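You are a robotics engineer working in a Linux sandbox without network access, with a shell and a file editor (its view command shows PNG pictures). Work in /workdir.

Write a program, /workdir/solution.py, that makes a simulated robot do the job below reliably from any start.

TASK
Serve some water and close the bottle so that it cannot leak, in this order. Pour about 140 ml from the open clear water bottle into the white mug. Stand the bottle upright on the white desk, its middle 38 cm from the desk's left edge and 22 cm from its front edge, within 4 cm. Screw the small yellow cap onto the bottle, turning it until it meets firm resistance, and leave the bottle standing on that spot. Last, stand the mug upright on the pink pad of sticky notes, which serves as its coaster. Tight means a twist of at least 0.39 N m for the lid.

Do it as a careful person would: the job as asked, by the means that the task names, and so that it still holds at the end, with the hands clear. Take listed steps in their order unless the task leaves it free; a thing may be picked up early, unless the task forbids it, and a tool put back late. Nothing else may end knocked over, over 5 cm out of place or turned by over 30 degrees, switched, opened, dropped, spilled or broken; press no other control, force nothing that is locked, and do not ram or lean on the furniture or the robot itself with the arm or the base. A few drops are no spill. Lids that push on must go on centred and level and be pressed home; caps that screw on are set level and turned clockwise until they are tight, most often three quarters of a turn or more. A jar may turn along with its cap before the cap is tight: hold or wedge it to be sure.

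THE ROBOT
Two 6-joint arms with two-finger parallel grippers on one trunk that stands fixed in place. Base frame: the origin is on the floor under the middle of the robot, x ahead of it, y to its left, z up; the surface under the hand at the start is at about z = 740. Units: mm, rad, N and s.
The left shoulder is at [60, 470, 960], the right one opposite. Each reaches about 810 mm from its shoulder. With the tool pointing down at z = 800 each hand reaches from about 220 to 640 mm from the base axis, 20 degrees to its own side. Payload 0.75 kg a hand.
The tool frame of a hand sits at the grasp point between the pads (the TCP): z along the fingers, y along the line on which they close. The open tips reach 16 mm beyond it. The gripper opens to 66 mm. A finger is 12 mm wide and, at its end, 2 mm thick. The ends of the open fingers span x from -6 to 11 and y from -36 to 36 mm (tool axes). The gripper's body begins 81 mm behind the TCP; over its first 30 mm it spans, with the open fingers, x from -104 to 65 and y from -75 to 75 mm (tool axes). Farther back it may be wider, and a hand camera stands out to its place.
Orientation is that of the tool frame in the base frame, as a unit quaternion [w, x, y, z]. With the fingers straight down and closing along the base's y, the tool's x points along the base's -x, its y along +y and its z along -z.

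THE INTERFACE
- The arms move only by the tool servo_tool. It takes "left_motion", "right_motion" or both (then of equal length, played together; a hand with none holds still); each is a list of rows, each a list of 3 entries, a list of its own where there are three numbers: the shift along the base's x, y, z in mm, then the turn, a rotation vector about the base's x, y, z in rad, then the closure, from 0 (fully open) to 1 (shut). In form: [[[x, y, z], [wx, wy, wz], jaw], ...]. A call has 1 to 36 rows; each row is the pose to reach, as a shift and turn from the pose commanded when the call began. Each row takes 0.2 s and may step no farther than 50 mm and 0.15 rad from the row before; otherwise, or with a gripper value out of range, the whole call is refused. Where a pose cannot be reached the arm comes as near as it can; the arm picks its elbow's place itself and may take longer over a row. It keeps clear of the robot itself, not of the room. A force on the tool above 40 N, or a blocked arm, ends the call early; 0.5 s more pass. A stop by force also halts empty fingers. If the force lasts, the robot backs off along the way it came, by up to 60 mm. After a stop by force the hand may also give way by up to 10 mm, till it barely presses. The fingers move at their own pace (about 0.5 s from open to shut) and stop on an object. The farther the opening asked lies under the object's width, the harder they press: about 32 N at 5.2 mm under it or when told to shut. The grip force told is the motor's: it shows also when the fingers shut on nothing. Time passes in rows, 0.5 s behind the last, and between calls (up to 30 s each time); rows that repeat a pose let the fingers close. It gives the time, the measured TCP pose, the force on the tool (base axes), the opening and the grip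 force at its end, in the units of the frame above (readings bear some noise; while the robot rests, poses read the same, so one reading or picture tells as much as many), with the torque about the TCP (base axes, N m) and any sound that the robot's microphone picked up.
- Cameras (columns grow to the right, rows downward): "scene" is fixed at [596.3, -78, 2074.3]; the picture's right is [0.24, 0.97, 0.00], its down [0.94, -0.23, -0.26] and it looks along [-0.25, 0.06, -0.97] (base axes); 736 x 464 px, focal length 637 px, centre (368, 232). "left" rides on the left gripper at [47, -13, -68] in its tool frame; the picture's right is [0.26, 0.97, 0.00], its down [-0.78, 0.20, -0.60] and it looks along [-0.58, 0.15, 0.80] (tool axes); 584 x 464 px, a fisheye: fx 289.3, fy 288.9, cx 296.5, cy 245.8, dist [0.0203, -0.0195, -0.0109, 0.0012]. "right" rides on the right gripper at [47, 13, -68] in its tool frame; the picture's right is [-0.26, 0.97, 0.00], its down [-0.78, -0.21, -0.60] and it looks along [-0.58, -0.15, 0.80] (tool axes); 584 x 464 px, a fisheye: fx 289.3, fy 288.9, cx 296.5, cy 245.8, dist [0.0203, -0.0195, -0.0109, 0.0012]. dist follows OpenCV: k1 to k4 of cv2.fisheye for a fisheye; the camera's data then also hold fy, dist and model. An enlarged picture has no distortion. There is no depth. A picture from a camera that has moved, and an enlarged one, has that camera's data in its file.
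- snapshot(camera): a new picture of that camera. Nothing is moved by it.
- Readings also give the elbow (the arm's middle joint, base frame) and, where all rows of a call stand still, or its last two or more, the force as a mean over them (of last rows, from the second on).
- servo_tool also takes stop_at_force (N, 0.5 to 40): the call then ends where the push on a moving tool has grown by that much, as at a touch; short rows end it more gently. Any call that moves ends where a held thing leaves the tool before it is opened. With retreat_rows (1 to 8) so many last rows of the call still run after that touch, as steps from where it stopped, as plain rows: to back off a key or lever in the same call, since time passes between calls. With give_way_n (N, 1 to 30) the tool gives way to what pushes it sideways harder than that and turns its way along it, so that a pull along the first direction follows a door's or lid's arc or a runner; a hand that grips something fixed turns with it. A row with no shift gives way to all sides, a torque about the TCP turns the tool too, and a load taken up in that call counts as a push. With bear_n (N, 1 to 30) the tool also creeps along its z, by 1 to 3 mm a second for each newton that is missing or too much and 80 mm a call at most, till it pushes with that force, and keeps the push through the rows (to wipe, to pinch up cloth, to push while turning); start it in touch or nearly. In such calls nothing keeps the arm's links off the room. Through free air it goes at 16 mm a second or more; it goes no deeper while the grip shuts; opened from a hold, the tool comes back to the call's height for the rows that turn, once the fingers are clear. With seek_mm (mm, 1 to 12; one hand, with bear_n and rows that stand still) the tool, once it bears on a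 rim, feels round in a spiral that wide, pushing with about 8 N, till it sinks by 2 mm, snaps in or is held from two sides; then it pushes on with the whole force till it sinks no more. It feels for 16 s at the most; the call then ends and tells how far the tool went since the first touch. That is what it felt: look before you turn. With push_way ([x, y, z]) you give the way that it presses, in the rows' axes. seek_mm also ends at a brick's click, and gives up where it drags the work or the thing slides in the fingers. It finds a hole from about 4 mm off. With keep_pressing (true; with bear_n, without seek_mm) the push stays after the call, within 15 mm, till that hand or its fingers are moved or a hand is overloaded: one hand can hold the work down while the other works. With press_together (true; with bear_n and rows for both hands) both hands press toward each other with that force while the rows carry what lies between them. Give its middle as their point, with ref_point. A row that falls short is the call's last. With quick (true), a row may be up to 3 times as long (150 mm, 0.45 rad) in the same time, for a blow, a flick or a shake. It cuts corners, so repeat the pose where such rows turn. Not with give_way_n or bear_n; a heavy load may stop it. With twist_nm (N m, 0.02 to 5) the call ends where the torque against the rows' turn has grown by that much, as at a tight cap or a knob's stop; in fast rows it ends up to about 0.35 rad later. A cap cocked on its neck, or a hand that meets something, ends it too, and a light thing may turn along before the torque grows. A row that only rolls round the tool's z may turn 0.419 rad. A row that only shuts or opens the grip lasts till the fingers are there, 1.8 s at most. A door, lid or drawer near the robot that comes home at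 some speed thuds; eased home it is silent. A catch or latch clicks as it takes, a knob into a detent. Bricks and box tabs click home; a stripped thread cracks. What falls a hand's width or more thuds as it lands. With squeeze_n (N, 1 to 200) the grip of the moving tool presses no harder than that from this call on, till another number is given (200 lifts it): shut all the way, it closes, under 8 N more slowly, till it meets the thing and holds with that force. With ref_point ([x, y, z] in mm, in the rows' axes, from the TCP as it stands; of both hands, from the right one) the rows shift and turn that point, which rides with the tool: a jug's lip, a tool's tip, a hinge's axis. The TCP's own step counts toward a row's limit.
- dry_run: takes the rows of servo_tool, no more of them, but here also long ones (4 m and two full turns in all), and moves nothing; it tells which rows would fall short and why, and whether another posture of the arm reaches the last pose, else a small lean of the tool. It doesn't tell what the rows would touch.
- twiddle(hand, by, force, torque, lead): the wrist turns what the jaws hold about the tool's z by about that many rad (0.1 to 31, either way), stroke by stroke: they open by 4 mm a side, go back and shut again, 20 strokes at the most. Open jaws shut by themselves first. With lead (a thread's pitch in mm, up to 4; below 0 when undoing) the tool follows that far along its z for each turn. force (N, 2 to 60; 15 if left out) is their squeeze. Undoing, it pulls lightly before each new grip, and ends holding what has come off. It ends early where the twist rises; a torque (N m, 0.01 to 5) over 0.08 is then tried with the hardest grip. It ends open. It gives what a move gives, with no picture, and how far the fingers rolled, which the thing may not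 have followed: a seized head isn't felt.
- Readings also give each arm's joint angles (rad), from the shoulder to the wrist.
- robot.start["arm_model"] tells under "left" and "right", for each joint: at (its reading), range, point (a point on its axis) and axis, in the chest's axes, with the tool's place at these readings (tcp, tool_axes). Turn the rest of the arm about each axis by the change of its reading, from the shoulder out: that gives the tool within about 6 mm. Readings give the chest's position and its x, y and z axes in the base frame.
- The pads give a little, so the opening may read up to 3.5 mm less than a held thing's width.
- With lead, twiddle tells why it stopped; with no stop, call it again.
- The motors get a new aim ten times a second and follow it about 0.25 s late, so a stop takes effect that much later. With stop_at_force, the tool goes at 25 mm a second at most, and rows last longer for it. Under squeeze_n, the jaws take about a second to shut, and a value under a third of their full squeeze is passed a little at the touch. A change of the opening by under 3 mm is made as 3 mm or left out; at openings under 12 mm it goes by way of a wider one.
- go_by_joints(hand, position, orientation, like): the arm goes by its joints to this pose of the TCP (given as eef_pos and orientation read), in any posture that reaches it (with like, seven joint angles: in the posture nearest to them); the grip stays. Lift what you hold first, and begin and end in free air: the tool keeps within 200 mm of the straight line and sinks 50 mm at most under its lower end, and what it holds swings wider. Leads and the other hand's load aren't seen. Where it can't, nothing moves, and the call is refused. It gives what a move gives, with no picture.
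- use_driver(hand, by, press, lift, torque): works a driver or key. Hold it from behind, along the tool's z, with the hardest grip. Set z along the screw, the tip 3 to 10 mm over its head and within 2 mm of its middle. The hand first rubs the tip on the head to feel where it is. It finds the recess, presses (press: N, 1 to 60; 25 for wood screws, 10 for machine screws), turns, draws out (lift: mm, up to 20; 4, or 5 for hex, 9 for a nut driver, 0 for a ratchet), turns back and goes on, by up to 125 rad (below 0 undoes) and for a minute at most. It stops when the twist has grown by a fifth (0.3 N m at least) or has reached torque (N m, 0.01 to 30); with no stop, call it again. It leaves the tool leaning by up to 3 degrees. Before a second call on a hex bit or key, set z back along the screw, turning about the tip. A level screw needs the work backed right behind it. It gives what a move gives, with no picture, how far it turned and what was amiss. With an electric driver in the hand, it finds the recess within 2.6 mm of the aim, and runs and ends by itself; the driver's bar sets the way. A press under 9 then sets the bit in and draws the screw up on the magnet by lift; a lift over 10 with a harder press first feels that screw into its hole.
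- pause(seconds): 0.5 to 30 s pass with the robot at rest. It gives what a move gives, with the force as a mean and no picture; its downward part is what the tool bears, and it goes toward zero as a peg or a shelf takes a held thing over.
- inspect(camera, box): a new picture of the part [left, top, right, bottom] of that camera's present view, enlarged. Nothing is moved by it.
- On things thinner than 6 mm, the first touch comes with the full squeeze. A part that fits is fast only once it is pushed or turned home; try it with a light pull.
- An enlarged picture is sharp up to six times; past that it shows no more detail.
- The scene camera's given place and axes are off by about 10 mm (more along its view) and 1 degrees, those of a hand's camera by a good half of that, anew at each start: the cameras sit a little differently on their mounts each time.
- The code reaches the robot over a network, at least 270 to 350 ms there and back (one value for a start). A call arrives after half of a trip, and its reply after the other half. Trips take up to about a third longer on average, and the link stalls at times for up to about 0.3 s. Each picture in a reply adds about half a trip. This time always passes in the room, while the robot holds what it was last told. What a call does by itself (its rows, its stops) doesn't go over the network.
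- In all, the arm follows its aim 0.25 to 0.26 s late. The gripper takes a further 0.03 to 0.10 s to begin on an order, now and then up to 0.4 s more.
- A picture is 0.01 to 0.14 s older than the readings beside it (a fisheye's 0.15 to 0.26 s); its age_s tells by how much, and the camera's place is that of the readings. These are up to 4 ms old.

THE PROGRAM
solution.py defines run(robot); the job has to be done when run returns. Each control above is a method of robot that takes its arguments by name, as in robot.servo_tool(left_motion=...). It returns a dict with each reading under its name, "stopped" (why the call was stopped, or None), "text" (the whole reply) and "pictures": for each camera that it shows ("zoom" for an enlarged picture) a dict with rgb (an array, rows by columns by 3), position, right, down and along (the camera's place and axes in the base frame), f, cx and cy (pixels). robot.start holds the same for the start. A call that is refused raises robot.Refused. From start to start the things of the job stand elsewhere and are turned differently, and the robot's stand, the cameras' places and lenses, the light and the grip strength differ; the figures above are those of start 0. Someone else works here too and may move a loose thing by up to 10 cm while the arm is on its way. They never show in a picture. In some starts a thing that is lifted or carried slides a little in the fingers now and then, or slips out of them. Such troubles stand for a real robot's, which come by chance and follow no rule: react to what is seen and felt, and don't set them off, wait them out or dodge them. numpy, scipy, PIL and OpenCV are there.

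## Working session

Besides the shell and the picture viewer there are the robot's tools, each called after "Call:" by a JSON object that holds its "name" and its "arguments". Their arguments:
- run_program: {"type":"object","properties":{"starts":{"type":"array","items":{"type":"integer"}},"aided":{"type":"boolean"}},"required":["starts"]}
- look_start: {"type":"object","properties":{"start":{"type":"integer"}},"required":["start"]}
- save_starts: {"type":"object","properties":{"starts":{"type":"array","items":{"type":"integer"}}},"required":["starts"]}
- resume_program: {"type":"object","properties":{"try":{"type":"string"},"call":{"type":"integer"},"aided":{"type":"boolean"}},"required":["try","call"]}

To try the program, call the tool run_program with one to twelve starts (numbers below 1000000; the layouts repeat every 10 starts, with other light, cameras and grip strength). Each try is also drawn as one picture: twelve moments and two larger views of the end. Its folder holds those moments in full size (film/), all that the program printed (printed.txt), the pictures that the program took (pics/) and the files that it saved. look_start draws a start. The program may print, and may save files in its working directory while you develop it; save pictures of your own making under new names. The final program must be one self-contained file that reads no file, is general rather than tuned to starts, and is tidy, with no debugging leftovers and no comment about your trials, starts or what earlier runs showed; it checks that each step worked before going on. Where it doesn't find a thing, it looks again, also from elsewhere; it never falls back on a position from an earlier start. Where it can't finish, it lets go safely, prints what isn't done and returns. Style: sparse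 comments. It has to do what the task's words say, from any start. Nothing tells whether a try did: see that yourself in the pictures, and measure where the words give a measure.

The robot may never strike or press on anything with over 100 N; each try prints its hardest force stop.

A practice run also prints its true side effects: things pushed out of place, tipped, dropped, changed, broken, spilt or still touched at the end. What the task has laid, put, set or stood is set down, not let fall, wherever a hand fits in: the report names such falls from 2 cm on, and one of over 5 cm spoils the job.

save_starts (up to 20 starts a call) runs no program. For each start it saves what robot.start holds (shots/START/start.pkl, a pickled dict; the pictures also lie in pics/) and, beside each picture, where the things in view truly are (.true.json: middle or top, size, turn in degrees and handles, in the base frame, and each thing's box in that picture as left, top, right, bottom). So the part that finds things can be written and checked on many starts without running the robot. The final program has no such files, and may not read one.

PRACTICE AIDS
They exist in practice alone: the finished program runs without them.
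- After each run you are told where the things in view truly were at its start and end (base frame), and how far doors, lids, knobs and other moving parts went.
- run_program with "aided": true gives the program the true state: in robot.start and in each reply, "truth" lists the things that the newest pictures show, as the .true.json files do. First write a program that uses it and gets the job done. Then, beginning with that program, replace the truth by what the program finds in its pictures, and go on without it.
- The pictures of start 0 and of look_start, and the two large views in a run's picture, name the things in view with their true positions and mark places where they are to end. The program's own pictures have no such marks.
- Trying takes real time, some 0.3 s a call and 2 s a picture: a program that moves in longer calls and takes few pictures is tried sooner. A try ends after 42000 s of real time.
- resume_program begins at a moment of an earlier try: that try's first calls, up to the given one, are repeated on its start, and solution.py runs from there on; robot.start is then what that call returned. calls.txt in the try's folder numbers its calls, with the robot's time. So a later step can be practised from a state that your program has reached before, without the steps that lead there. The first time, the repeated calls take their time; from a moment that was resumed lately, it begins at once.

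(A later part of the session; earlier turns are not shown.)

View /tmp/a.png

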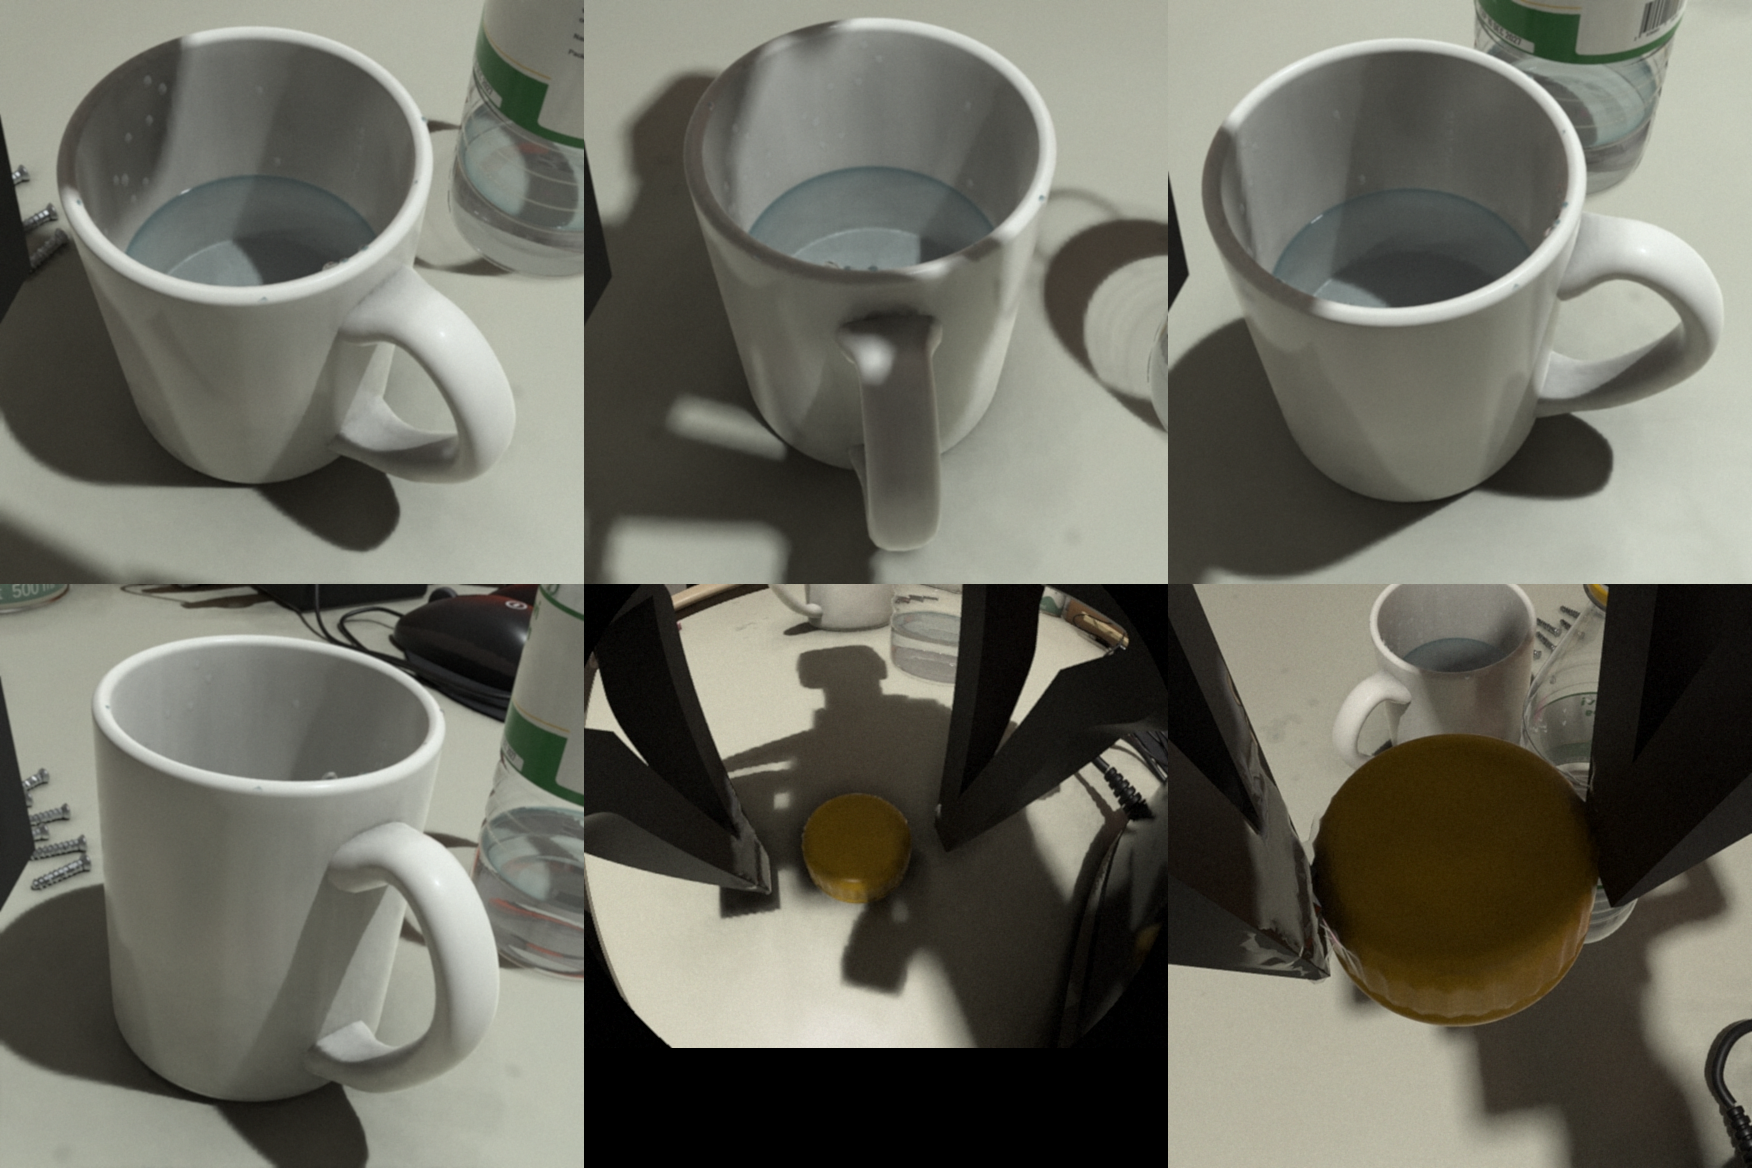

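```bash
cd /workdir; ls; ls dev runs; cat dev/p1.py
```

```text
cam.py
dev
pics
runs
shots
solution.py
start0
tab.py
dev:
basic.py
cal1.py
design.py
devrec.py
e1.py
e2.py
e3.py
e4.py
fit1.py
fit2.py
jl.py
kin.py
lag.py
p1.py
p2.py
p3.py
sfm.py
sfm_004_start0.pkl
sfm_004_start13.pkl
sfm_004_start25.pkl
t.py
vw.py

runs:
002_start9
003_start0
004_start0
004_start13
004_start25
005_start0
005_start6
006_start0
007_start0
008_start0
import itertools
import math

import cv2
import numpy as np
from scipy import ndimage
from scipy.optimize import least_squares
from scipy.spatial.transform import Rotation

DEG = math.pi / 180
UP = np.array([0.0, 0.0, 1.0])
JOINTS = [0, 1, 3, 4, 5, 6]


class Failed(Exception):
    pass


# ---------------------------------------------------------------- geometry

def unit(v):
    v = np.asarray(v, float)
    return v / (np.linalg.norm(v, axis=-1, keepdims=True) + 1e-12)


def norm(v):
    return float(np.linalg.norm(v))


def rot(w):
    return cv2.Rodrigues(np.asarray(w, float))[0]


def log(R):
    return Rotation.from_matrix(R).as_rotvec()


def heading(angle):
    return np.array([math.cos(angle), math.sin(angle), 0.0])


def bearing(v):
    return math.atan2(v[1], v[0])


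def tool_axes(azimuth, pitch, roll=0.0):
    """Tool pointing along the azimuth and down by the pitch; at roll 0 its camera is underneath."""
    z = heading(azimuth) * math.cos(pitch) - UP * math.sin(pitch)
    y = heading(azimuth + math.pi / 2)
    return np.column_stack([np.cross(y, z), y, z]) @ rot([0, 0, roll])


class Chain:
    """An arm's kinematics."""

    def __init__(self, start, side):
        model = start["arm_model"][side]
        C, origin = np.array(start["chest axes"], float).T, np.array(start["chest position"], float)
        self.at = np.array(model["at"])[JOINTS]
        self.axis = unit(np.array(model["axis"])[JOINTS] @ C.T)
        self.point = np.array(model["point"])[JOINTS] @ C.T + origin
        self.low, self.high = np.array(model["range"])[JOINTS].T
        self.tcp = C @ np.array(model["tcp"]) + origin
        self.tool = Rotation.from_matrix(C @ np.array(model["tool_axes"]).T).as_matrix()
        self.shoulder = self.point[1]

    def frames(self, q):
        R, t = np.eye(3), np.zeros(3)
        axes, points = np.empty((6, 3)), np.empty((6, 3))
        for i in range(6):
            axes[i], points[i] = R @ self.axis[i], R @ self.point[i] + t
            R = R @ rot(self.axis[i] * (q[i] - self.at[i]))
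            t = points[i] - R @ self.point[i]
        return R @ self.tcp + t, R @ self.tool, axes, points

    def fk(self, q):
        return self.frames(q)[:2]

    def ik(self, p, R, seed):
        q = np.array(seed, float)
        for _ in range(50):
            p1, R1, axes, points = self.frames(q)
            error = np.r_[p - p1, 200 * log(R @ R1.T)]
            if norm(error) < 0.03:
                return q
            J = np.hstack([np.cross(axes, p1 - points), 200 * axes]).T
            step = J.T @ np.linalg.solve(J @ J.T + 4 * np.eye(6), error)
            q = np.clip(q + step * min(1, 0.3 / np.abs(step).max()), self.low, self.high)
        return None


class View:
    """A picture with the place and axes (right, down, along) of its camera."""

    def __init__(self, picture):
        self.rgb = picture["rgb"]
        self.p = np.array(picture["position"], float)
        self.R = Rotation.from_matrix(np.column_stack([picture[k] for k in ("right", "down", "along")])).as_matrix()
        self.f = np.array([picture["f"], picture.get("fy", picture["f"])])
        self.c = np.array([picture["cx"], picture["cy"]])
        self.dist = np.r_[picture["dist"][::-1], 1] if picture.get("model") == "fisheye" else None
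        if self.dist is None:
            self.c = self.c - 0.5

    def pixels(self, points):
        d = (np.asarray(points, float) - self.p) @ self.R
        if self.dist is None:
            return self.c + self.f * d[..., :2] / np.maximum(d[..., 2:], 1e-3)
        r = np.linalg.norm(d[..., :2], axis=-1, keepdims=True) + 1e-9
        angle = np.minimum(np.arctan2(r, d[..., 2:]), 1.25)
        return self.c + self.f * angle * np.polyval(self.dist, angle ** 2) * d[..., :2] / r

    def own_rays(self, pixels):
        m = (np.asarray(pixels, float) - self.c) / self.f
        if self.dist is None:
            return unit(np.concatenate([m, np.ones_like(m[..., :1])], -1))
        r = angle = np.linalg.norm(m, axis=-1, keepdims=True) + 1e-12
        for _ in range(8):
            angle = r / np.polyval(self.dist, angle ** 2)
        return np.concatenate([np.sin(angle) * m / r, np.cos(angle)], -1)

    def rays(self, pixels):
        return self.own_rays(pixels) @ self.R.T

    def sample(self, image, points, outside=0.0):
        uv = self.pixels(points).astype(np.float32)
        return cv2.remap(image, uv[..., 0], uv[..., 1], cv2.INTER_LINEAR, borderValue=(outside,) * 4)
```

```bash
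cd /workdir; cat dev/p2.py; cat dev/p3.py; cat dev/devrec.py
```

```text
# ---------------------------------------------------------------- arms

SAG = np.array([0, -0.195, -0.09, -0.6, -0.65, 0]) * DEG  # per N m
BAND = np.array([0.2, 0.7, 0.4, 0.17, 0.27, 0.27]) * DEG
BAND_PER_NM = np.array([0, 0.06, 0.03, 0.2, 0.1, 0]) * DEG


class Arm:
    """One arm. Poses are true ones: the readings corrected by the calibration."""

    def __init__(self, robot, readings, side):
        self.robot, self.readings, self.side = robot, readings, side
        self.chain = Chain(robot.start, side)
        self.error = np.zeros(12)  # joint offsets, then the camera's turn and shift on its mount
        self.jaw, self.load = 0.0, 0.0
        self.band, self.trim = BAND.copy(), np.zeros(6)
        self.aim = self.read_pose()

    def call(self, control, **arguments):
        reply = getattr(self.robot, control)(**arguments)
        self.readings.update(reply)
        return reply

    def read(self, name):
        return self.readings[f"{self.side}_{name}"]

    def read_pose(self):
        w, x, y, z = self.read("orientation")
        return np.array(self.read("eef_pos"), float), Rotation.from_quat([x, y, z, w]).as_matrix()

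    def read_joints(self):
        return np.array(self.read("joint angles"), float)[JOINTS]

    def joints(self):
        return self.read_joints() + self.error[:6]

    def pose(self):
        q, (p, R) = self.read_joints(), self.read_pose()
        (p0, R0), (p1, R1) = self.chain.fk(q), self.chain.fk(q + self.error[:6])
        return p1 + R1 @ R0.T @ (p - p0), R1 @ R0.T @ R

    def camera_pose(self, view, error):
        (p0, R0), (p1, R1) = self.chain.fk(view.q), self.chain.fk(view.q + error[:6])
        return p1 + R1 @ (R0.T @ (view.told_p - p0) + error[9:]), R1 @ rot(error[6:9]) @ R0.T @ view.told_R

    def look(self, box=None):
        if box is None:
            picture = self.robot.snapshot(camera=self.side)["pictures"][self.side]
        else:
            picture = self.robot.inspect(camera=self.side, box=[int(v) for v in box])["pictures"]["zoom"]
        view = View(picture)
        view.arm, view.q, view.told_p, view.told_R = self, self.read_joints(), view.p, view.R
        view.p, view.R = self.camera_pose(view, self.error)
        if box is None:
            self.lens = view
        return view

    def zoom(self, point, radius):
        """An enlarged picture of a ball round the point."""
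        lens = self.lens
        tool_p, tool_R = self.chain.fk(lens.q + self.error[:6])
        p, R = self.chain.fk(self.joints())
        centre = tool_p + tool_R @ R.T @ (point - p)
        u, v = lens.pixels(centre)
        height, width = lens.rgb.shape[:2]
        half = min(max(lens.f[0] * radius / norm(centre - lens.p), 40), 160)
        u, v = np.clip(u, half, width - half), np.clip(v, half, height - half)
        return self.look([u - half, v - half, u + half, v + half])

    def posture(self, p, R, seed=None):
        q = self.chain.ik(np.asarray(p, float), R, self.joints() if seed is None else seed)
        if q is None:
            raise Failed(f"the {self.side} hand can't reach {np.round(p)}")
        return q

    def friction(self, q):
        """Middle and half width of the band within which a joint's aim may lie without moving it."""
        p, R, axes, points = self.chain.frames(q)
        torque = np.zeros(6)
        for place, mass, n in (((points[1] + points[2]) / 2, 0.8, 2), ((points[2] + points[4]) / 2, 0.75, 3),
                               (points[4] + R[:, 2] * 70, 0.85, 6), (p, self.load, 6)):
            torque[:n] += (axes[:n] * np.cross(place - points[:n], -0.0098 * mass * UP)).sum(1)
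        return SAG * torque + self.trim, self.band + BAND_PER_NM * np.abs(torque)

    def swing(self, q):
        """Goes by the joints, through free air."""
        before, q = self.read_joints(), q - self.error[:6]
        middle, half = self.friction(q)
        q = np.clip(q + middle + half * np.sign(q - before), self.chain.low, self.chain.high)
        p, R = self.chain.fk(q)
        x, y, z, w = Rotation.from_matrix(R).as_quat()
        reply = self.call("go_by_joints", hand=self.side, position=p.tolist(), orientation=[w, x, y, z],
                          like=np.insert(q, 2, 0.0).tolist())
        self.aim = self.read_pose() if reply["stopped"] else (p, R)
        return reply

    def send(self, aims, **options):
        """Plays poses, given as they would be read; ends at a stop."""
        for first in range(0, len(aims), 36):
            part = aims[first:first + 36]
            rows = [[(p - self.aim[0]).tolist(), log(R @ self.aim[1].T).tolist(), self.jaw] for p, R in part]
            reply = self.call("servo_tool", **{f"{self.side}_motion": rows}, **options)
            self.aim = self.read_pose() if reply["stopped"] else part[-1]
            if reply["stopped"]:
                break
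        return reply

    def follow(self, poses, step=20.0, turn=0.1, **options):
        """Goes straight through the poses, with each joint's aim leading by its friction."""
        path, last = [self.joints()], self.pose()
        for p, R in poses:
            d, w = p - last[0], log(R @ last[1].T)
            n = max(1, math.ceil(norm(d) / step), math.ceil(norm(w) / turn))
            for i in range(1, n + 1):
                path.append(self.posture(last[0] + d * i / n, rot(w * i / n) @ last[1], path[-1]))
            last = p, R
        path = np.array(path) - self.error[:6]
        way, aims, previous = np.zeros(6), [], self.aim
        for i, q in enumerate(path):
            change = path[max(i, 1)] - path[max(i, 1) - 1]
            way = np.where(np.abs(change) > 0.03 * DEG, np.sign(change), way)
            middle, half = self.friction(q)
            p, R = self.chain.fk(q + middle + way * half * (1 if i else 0.7))
            d, w = p - previous[0], log(R @ previous[1].T)
            n = max(1, math.ceil(norm(d) / 45), math.ceil(norm(w) / 0.14))
            aims += [(previous[0] + d * k / n, rot(w * k / n) @ previous[1]) for k in range(1, n + 1)]
            previous = p, R
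        return self.send(aims, **options)

    def move(self, p, R=None, **options):
        return self.follow([(np.asarray(p, float), self.pose()[1] if R is None else R)], **options)

    def settle(self, p, R, within=1.0, tries=5):
        """Creeps to a pose close by, joint by joint."""
        goal = self.posture(p, R) - self.error[:6]
        extra = np.zeros(6)
        for _ in range(tries):
            if norm(self.pose()[0] - p) < within:
                break
            q = self.read_joints()
            way = np.where(np.abs(goal - q) > 0.07 * DEG, np.sign(goal - q), 0)
            middle, half = self.friction(q)
            extra = np.where(extra * way > 0, extra, 0)
            self.send([self.chain.fk(np.where(way, goal, q) + middle + way * half * 0.85 + extra)] * 2)
            extra += np.where(way, goal - self.read_joints(), 0) + way * 0.03 * DEG
        return norm(self.pose()[0] - p)

    def grip(self, jaw, rows=3, **options):
        self.jaw = float(jaw)
        self.send([self.aim] * rows, **options)
        return self.read("grip_width")


# ---------------------------------------------------------------- calibration

# Places (mm) and azimuth, pitch and roll (degrees) from which the hands survey the desk.
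SURVEY = {
    "right": [(300, -200, 1130, 10, 50, -10), (290, 20, 1110, 40, 50, -30), (390, -10, 1080, 30, 70, -40),
              (470, -220, 1070, 70, 90, 0), (440, -170, 1120, 80, 50, 10), (290, -120, 1060, 80, 50, 10),
              (330, -160, 1080, 90, 50, 100), (480, -50, 1080, 10, 50, 100), (290, -30, 1080, -30, 90, 0)],
    "left": [(430, 70, 1110, -20, 70, -80), (310, 80, 1070, -10, 50, 10), (280, 230, 1100, -40, 50, -40),
             (290, 80, 1130, -100, 50, -70), (330, 30, 1050, -70, 90, 0), (440, 0, 1100, -10, 50, 100),
             (430, 210, 1070, -80, 50, 60), (300, 150, 1070, -60, 50, 50), (470, 230, 1100, -70, 50, -30)],
}
PARK = {"right": (300, -480, 1130, 0, 90, 0), "left": (270, 340, 1130, -30, 90, 0)}
ERROR_SPREAD = np.r_[np.array([1, 0.7, 0.8, 2.5, 2.5, 2.5, 0.6, 0.6, 0.6]) * DEG, 6, 6, 6]


def station(arm, spec):
    arm.swing(arm.posture(spec[:3], tool_axes(*np.array(spec[3:]) * DEG), [0.9, 0.2, 1.4, 0, 1, 0]))


def features(view):
    grey = cv2.cvtColor(view.rgb, cv2.COLOR_RGB2GRAY)
    keys, codes = cv2.SIFT_create(1500, contrastThreshold=0.02).detectAndCompute(grey, None)
    return view.own_rays(np.array([k.pt for k in keys]) - 0.25), np.sqrt(codes / codes.sum(1, keepdims=True))


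def matches(a, b):
    likeness = a[1] @ b[1].T
    best, top = likeness.argmax(1), np.partition(likeness, -2, axis=1)[:, -2:]
    sure = (1 - top[:, 1] < 0.56 * (1 - top[:, 0])) & (likeness.argmax(0)[best] == np.arange(len(best)))
    pairs = np.hstack([a[0][sure], b[0][best[sure]]])
    return pairs[np.linalg.norm(pairs[:, :3] - pairs[:, 3:], axis=1) > 0.015]


def calibrate(arms, views):
    """Fits joint offsets and camera mounts so that the rays to features shared by two views meet."""
    found = [features(v) for v in views]
    pairs = [(i, j, matches(found[i], found[j])) for i, j in itertools.combinations(range(len(views)), 2)
             if norm(views[i].told_p - views[j].told_p) > 30]
    data = np.vstack([np.c_[np.tile([i, j], (len(m), 1)), m] for i, j, m in pairs if len(m) >= 10])
    first, second = data[:, :2].T.astype(int)

    def misses(x):
        errors = dict(zip(arms, x.reshape(2, 12) * ERROR_SPREAD))
        p, R = map(np.array, zip(*[v.arm.camera_pose(v, errors[v.arm]) for v in views]))
        a, b = np.einsum("nij,nj->ni", R[first], data[:, 2:5]), np.einsum("nij,nj->ni", R[second], data[:, 5:])
        base = unit(p[first] - p[second])
        ta, tb = np.cross(base, a), np.cross(base, b)
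        return (ta * b).sum(1) / np.sqrt((ta ** 2).sum(1) + (tb ** 2).sum(1))

    x = np.zeros(24)
    for scale in np.r_[np.geomspace(0.06, 0.002, 14), [0.002] * 5]:
        miss = misses(x)
        J = np.column_stack([(misses(x + d) - miss) / 1e-3 for d in np.eye(24) * 1e-3])
        weight = 1 / (2 * scale * (1 + (miss / scale) ** 2)) ** 2
        x -= np.linalg.solve(J.T @ (J * weight[:, None]) + np.eye(24), J.T @ (weight * miss) + x)
    for arm, error in zip(arms, x.reshape(2, 12) * ERROR_SPREAD):
        arm.error = error
    for view in views:
        view.p, view.R = view.arm.camera_pose(view, view.arm.error)
    return np.abs(misses(x)) < 0.004


# ---------------------------------------------------------------- seeing

RING = (15.7, 4.8)  # radius and height of the yellow ring on the bottle's neck
CAP = (15.2, 11.5)


def circle(n):
    a = np.arange(n) * 2 * math.pi / n
    return np.column_stack([np.cos(a), np.sin(a), np.zeros(n)])


def yellowness(view):
    r, g, b = cv2.split(cv2.GaussianBlur(view.rgb.astype(np.float32), (0, 0), 0.8))
    return (np.minimum(r, g) - b - 0.5 * np.maximum(0.7 * r - g, 0)) / (np.maximum(r, g) + 15)


def yellow_outline(view, near, reach):
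    """Rays to the yellow patch that shows nearest to the point."""
    yellow = yellowness(view)
    pixels = np.dstack(np.meshgrid(np.arange(yellow.shape[1]), np.arange(yellow.shape[0])))
    rays = view.rays(pixels)
    off = np.linalg.norm(np.cross(rays, near - view.p), axis=2)
    if not (off < reach).any():
        return None
    level = max(0.33, 0.62 * np.percentile(yellow[off < reach], 99.5))
    labels, n = ndimage.label(cv2.morphologyEx((yellow > level).astype(np.uint8), cv2.MORPH_OPEN, np.ones((3, 3))))
    sizes = np.bincount(labels[off < reach], minlength=n + 1)[1:]
    if n == 0 or sizes.max() < 30:
        return None
    return rays[np.isin(labels, 1 + np.nonzero(sizes > 0.25 * sizes.max())[0])]


def fit_yellow(sights, guess, shape, axis=UP, spread=(30, 30, 30)):
    """Middle of a yellow cylinder whose outline fits those of the sights (view, rays), and the misfit in mm."""
    turn = Rotation.align_vectors([axis], [UP])[0].as_matrix()
    model = np.vstack([circle(60) * shape[0] + UP * shape[1] * k for k in (-0.5, 0.5)]) @ turn.T
    gauges = []
    for view, rays in sights:
        along = unit(rays.mean(0))
        ways = circle(36) @ Rotation.align_vectors([along], [UP])[0].as_matrix().T
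        gauges.append((view.p, along, ways, (rays @ ways.T / (rays @ along)[:, None]).max(0)))

    def misfit(x):
        out = []
        for (p, along, ways, seen), rim in zip(gauges, x[3:]):
            d = model + x[:3] - p
            out.append(((d @ ways.T / (d @ along)[:, None]).max(0) - seen) * norm(guess - p) - rim)
        return np.concatenate(out)

    x = np.r_[guess, np.zeros(len(sights))]
    for scale in (5.0, 1.5, 0.5, 0.5):
        weight = 1 / np.sqrt(1 + (misfit(x) / scale) ** 2) if scale < 5 else 1
        x = least_squares(lambda x: np.r_[misfit(x) * weight / 3, (x[:3] - guess) / spread, x[3:]], x).x
    return x[:3], float(np.percentile(np.abs(misfit(x)), 60))

import pickle, time
np.set_printoptions(precision=2, suppress=True, linewidth=170)
REPLAY = None
class Rec:
    def __init__(self, robot):
        self._r = robot; self.start = robot.start; self.Refused = robot.Refused; self.rec = []; self.notes = []; self.old = []
        if REPLAY:
            d = pickle.load(open(f'/workdir/runs/{REPLAY[0]}/rec.pkl', 'rb')); self.start = d['start']; self.old = d['rec'][:REPLAY[1]]
    def __getattr__(self, name):
        f = getattr(self._r, name)
        def g(**kw):
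            i = len(self.rec)
            if i < len(self.old):
                assert self.old[i][0] == name, (i, name, self.old[i][0])
                self.rec.append(self.old[i]); return self.old[i][2]
            r = f(**kw); self.rec.append((name, kw, r)); return r
        return g
    def save(self, **extra):
        pickle.dump(dict(start=self.start, rec=self.rec, notes=self.notes, **extra), open('rec.pkl', 'wb'))
def dump(v):
    return dict(rgb=v.rgb, p=v.p, R=v.R, f=v.f, c=v.c, dist=v.dist, side=v.arm.side if hasattr(v, 'arm') else 'scene', q=getattr(v, 'q', None))
```

```bash
cd /workdir; cat dev/e4.py; cat dev/vw.py; cat cam.py
```

```text
CAMERA = {"left": (np.array([48.7, -11.5, -68.0]), unit([-0.58, 0.15, 0.80])),
          "right": (np.array([48.7, 12.3, -67.5]), unit([-0.58, -0.15, 0.80]))}

def vantage(arm, target, distance, azimuth, pitch):
    R = tool_axes(azimuth, pitch)
    place, along = CAMERA[arm.side]
    return target - R @ (place + distance * along), R

def survey(robot, L, Rr, V):
    station(L, PARK['left'])
    views = []
    for arm in (Rr, L):
        for spec in SURVEY[arm.side]:
            station(arm, spec)
            arm.call('pause', seconds=0.5)
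            views.append(arm.look())
        station(arm, PARK[arm.side])
    ok = calibrate((L, Rr), views)
    print(len(ok), ok.mean(), [a.error / ERROR_SPREAD for a in (L, Rr)])
    V['survey'] = [dump(v) for v in views]
    return views

def run(robot):
    robot = Rec(robot)
    readings = dict(robot.start)
    L, a = Arm(robot, readings, 'left'), Arm(robot, readings, 'right')
    T = {t['name']: t for t in robot.start['truth']}
    V = {}
    def rep(tag, arm, p, R):
        tr = {t['name']: t for t in readings['truth']}
        print(tag, arm.pose()[0] - p, np.degrees(log(arm.pose()[1] @ R.T)), arm.read('contact_force'), arm.read('grip_width'), readings['stopped'], [tr[n] for n in ['water bottle'] if n in tr],
              [l for l in readings['text'].split('\n') if not l.startswith(('left', 'right_', 'right j', 'chest'))])
    try:
        survey(robot, L, a, V)
        B = np.array(T['water bottle']['centre']); M = np.array(T['mug']['centre']); M[2] = 835
        ring = np.r_[B[:2], 938.]
        az = bearing(B - a.chain.shoulder) - 27 * DEG
        sights = []
        for k, pit in enumerate((62, 30)):
            p, R = vantage(a, ring, (230, 150)[k], az, pit * DEG)
            if k == 0:
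                a.swing(a.posture(p + UP * 20, R, [.8, .3, 1.6, 0, 1, 0]))
            a.move(p, R); rep('look', a, p, R)
            v = a.zoom(ring, 35); V[f'ring{k}'] = dump(v)
            sights.append((v, yellow_outline(v, ring, 30)))
        ring, miss = fit_yellow(sights, ring, RING); print('ring', ring, miss)
        desk = ring[2] - 198.4
        foot = np.r_[ring[:2], desk]
        R = tool_axes(az, 20 * DEG)
        p = foot + UP * 165
        a.follow([(p - heading(az) * 70, R), (p, R)]); rep('around', a, p, R)
        for i in range(3):
            a.settle(p, R, tries=1, within=0.3); rep('settle', a, p, R)
        V['around'] = dump(a.look())
        p = foot + UP * 98
        a.move(p, R, step=10); rep('down', a, p, R)
        a.settle(p, R); rep('settle', a, p, R)
        V['down'] = dump(a.look())
        a.grip(1, rows=6, squeeze_n=18); rep('grip', a, p, R)
        p, R = a.pose()
        a.load = 0.28
        lipdir = heading(az + 90 * DEG); axis = np.cross(UP, lipdir)
        lip = foot + UP * 213 + lipdir * 11
        def pose(th):
            W = rot(axis * th)
            back = 8 + 130 * max(0, 1 - th / (60 * DEG)) ** 1.5
            high = 22 + 190 * max(0, 1 - th / (85 * DEG)) ** 1.5
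            return M - lipdir * back + UP * high + W @ (p - lip), W @ R
        a.move(p + UP * 90, R); rep('lift', a, p + UP * 90, R)
        V['lift'] = dump(a.look())
        pl, Rl = vantage(L, M - UP * 20, 260, az + 215 * DEG + 40 * DEG, 90 * DEG)
        L.swing(L.posture(pl, Rl, [.8, .3, 1.6, 0, 1, 0]))
        V['mug_empty'] = dump(L.zoom(M - UP * 20, 60))
        a.follow([pose(t * DEG) for t in range(0, 66, 5)]); rep('65', a, *pose(65 * DEG))
        for t in range(68, 96, 3):
            a.follow([pose((t - k) * DEG) for k in (2, 1, 0)]); rep(str(t), a, *pose(t * DEG))
            V[f'mug{t}'] = dump(L.zoom(M - UP * 5, 60))
            a.call('pause', seconds=2); rep('  pause', a, *pose(t * DEG))
            if t in (80, 89):
                V[f'hand{t}'] = dump(a.look()); V[f'left{t}'] = dump(L.look())
        a.follow([pose(t * DEG) for t in range(90, 40, -5)])
        V['mug_full'] = dump(L.zoom(M - UP * 20, 45))
        print('NEW', len(robot.rec))
        a.load = 0.14
        G = np.array([418., -80, desk]); 
        a.follow([pose(t * DEG) for t in range(40, -1, -10)] + [(G + (p - foot) + UP * 60, R), (G + (p - foot) + UP * 8, R)]); rep('over', a, G + (p - foot) + UP * 8, R)
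        a.move(G + (p - foot) - UP * 1.5, R, step=3); rep('placed', a, G + (p - foot), R)
        a.load = 0
        a.grip(0, rows=4); rep('open', a, G + (p - foot), R)
        a.follow([(G + UP * 170, R), (G + UP * 170 - heading(az) * 80, R)], step=15); rep('away', a, G + UP * 170 - heading(az) * 80, R)
        a.move(G + UP * 300 - heading(az) * 80, R)
        station(a, PARK['right'])
        for k, (azl, pit, d) in enumerate([(-60, 90, 200), (-20, 90, 200), (-90, 90, 200), (-50, 112, 190), (-50, 70, 200), (-40, 125, 170)]):
            try:
                pl, Rl = vantage(L, M - UP * 25, d, azl * DEG, pit * DEG)
                L.move(pl, Rl)
                V[f'full{k}'] = dump(L.zoom(M - UP * 35, 65))
            except Failed as e:
                print(e)
        L.move(L.pose()[0] + UP * 100 + [-50, 80, 0])
        station(L, PARK['left'])
        # cap
        C = np.r_[T['lid']['centre'][:2], desk + 6.5]
        Rc = tool_axes(60 * DEG, 90 * DEG)
        a.swing(a.posture(C + UP * 290, Rc, [.8, .3, 1.6, 0, 1.3, 0]))
        a.grip(0.25)
        a.move(C + UP * 70, Rc)
        v = a.zoom(C, 28); V['cap'] = dump(v)
        C, miss = fit_yellow([(v, yellow_outline(v, C, 30))], C, CAP, spread=(30, 30, .3)); print('cap', C, miss)
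        pc = np.r_[C[:2], desk + 16 + 3]
        a.move(pc + UP * 15, Rc); a.settle(pc + UP * 15, Rc)
        a.move(pc, Rc, step=5); rep('atcap', a, pc, Rc)
        a.settle(pc, Rc); rep('atcap', a, pc, Rc)
        V['cap_open'] = dump(a.look())
        a.grip(1, rows=6, squeeze_n=15); rep('capgrip', a, pc, Rc)
        V['cap_held0'] = dump(a.zoom(C, 28))
        pc, Rc = a.pose()
        a.move(pc + UP * 260, Rc); rep('caplift', a, pc + UP * 260, Rc)
        V['cap_held'] = dump(a.zoom(C + UP * 260, 28))
        print([t for t in readings['truth'] if t['name'] in ('lid',)], C, pc)
        print('END', len(robot.rec))
    finally:
        robot.save(V=V, err={x.side: x.error for x in (L, a)})
import sys,pickle; sys.path.insert(0,'/workdir/dev')
from p1 import *
np.set_printoptions(precision=2, suppress=True, linewidth=190)
def mk(d):
    v=View.__new__(View); v.__dict__.update(d); return v
def loadrun(r): return pickle.load(open(f'/workdir/runs/{r}/rec.pkl','rb'))
def sheet(ims,cols,path='/tmp/a.png'):
    h=max(i.shape[0] for i in ims); w=max(i.shape[1] for i in ims); rows=-(-len(ims)//cols)
    W=np.zeros((rows*h,cols*w,3),np.uint8)
    for k,i in enumerate(ims):
        if i.ndim==2: i=np.dstack([i]*3)
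        W[k//cols*h:k//cols*h+i.shape[0],k%cols*w:k%cols*w+i.shape[1]]=np.clip(i,0,255)
    cv2.imwrite(path,W[...,::-1])
def elev(v,B,z0,z1,half,res,grid=10):
    n=unit(np.r_[(np.array(B)-v.p)[:2],0]); r=np.cross(n,UP)
    u=np.arange(-half,half,res); z=np.arange(z1,z0,-res)
    P=np.r_[B[:2],0]+u[None,:,None]*r+z[:,None,None]*UP
    im=v.sample(v.rgb,P).copy(); o=im.copy()
    for zz in range(int(z0//grid*grid),int(z1),grid):
        y=int(round((z1-zz)/res)); cv2.line(im,(0,y),(im.shape[1],y),(0,0,255)); cv2.putText(o,str(zz),(0,y),0,.4,(255,255,0))
    for uu in range(-int(half//grid*grid),int(half),grid):
        x=int(round((uu+half)/res)); cv2.line(im,(x,0),(x,im.shape[0]),(255,0,0) if uu==0 else (0,0,255))
    return cv2.addWeighted(im,.3,o,.7,0)
import numpy as np, cv2, pickle, json
def load(s): return pickle.load(open(f'/workdir/shots/{s}/start.pkl','rb'))
def truth(s):
    T={}
    for c in ['scene','left','right']:
        for t in json.load(open(f'/workdir/shots/{s}/pics/000_{c}.true.json'))['things']:
            T.setdefault(t['name'],t)
    return T
def proj(p,P):
    P=np.atleast_2d(P)-p['position']
    x,y,z=P@p['right'],P@p['down'],P@p['along']
    if p.get('model')=='fisheye':
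        r=np.hypot(x,y)+1e-9; t=np.arctan2(r,z); k=p['dist']
        td=t*(1+k[0]*t**2+k[1]*t**4+k[2]*t**6+k[3]*t**8)
        return np.c_[p['cx']+p['f']*td*x/r,p['cy']+p['fy']*td*y/r]
    return np.c_[p['cx']+p['f']*x/z,p['cy']+p['f']*y/z]
def ortho(p,z=740,x0=150,x1=850,y0=-450,y1=400,res=1.):
    xs=np.arange(x1,x0,-res); ys=np.arange(y1,y0,-res)
    X,Y=np.meshgrid(xs,ys,indexing='ij')
    uv=proj(p,np.c_[X.ravel(),Y.ravel(),np.full(X.size,z)]).astype(np.float32)
    return cv2.remap(p['rgb'],uv[:,0].reshape(X.shape),uv[:,1].reshape(X.shape),cv2.INTER_LINEAR)
```

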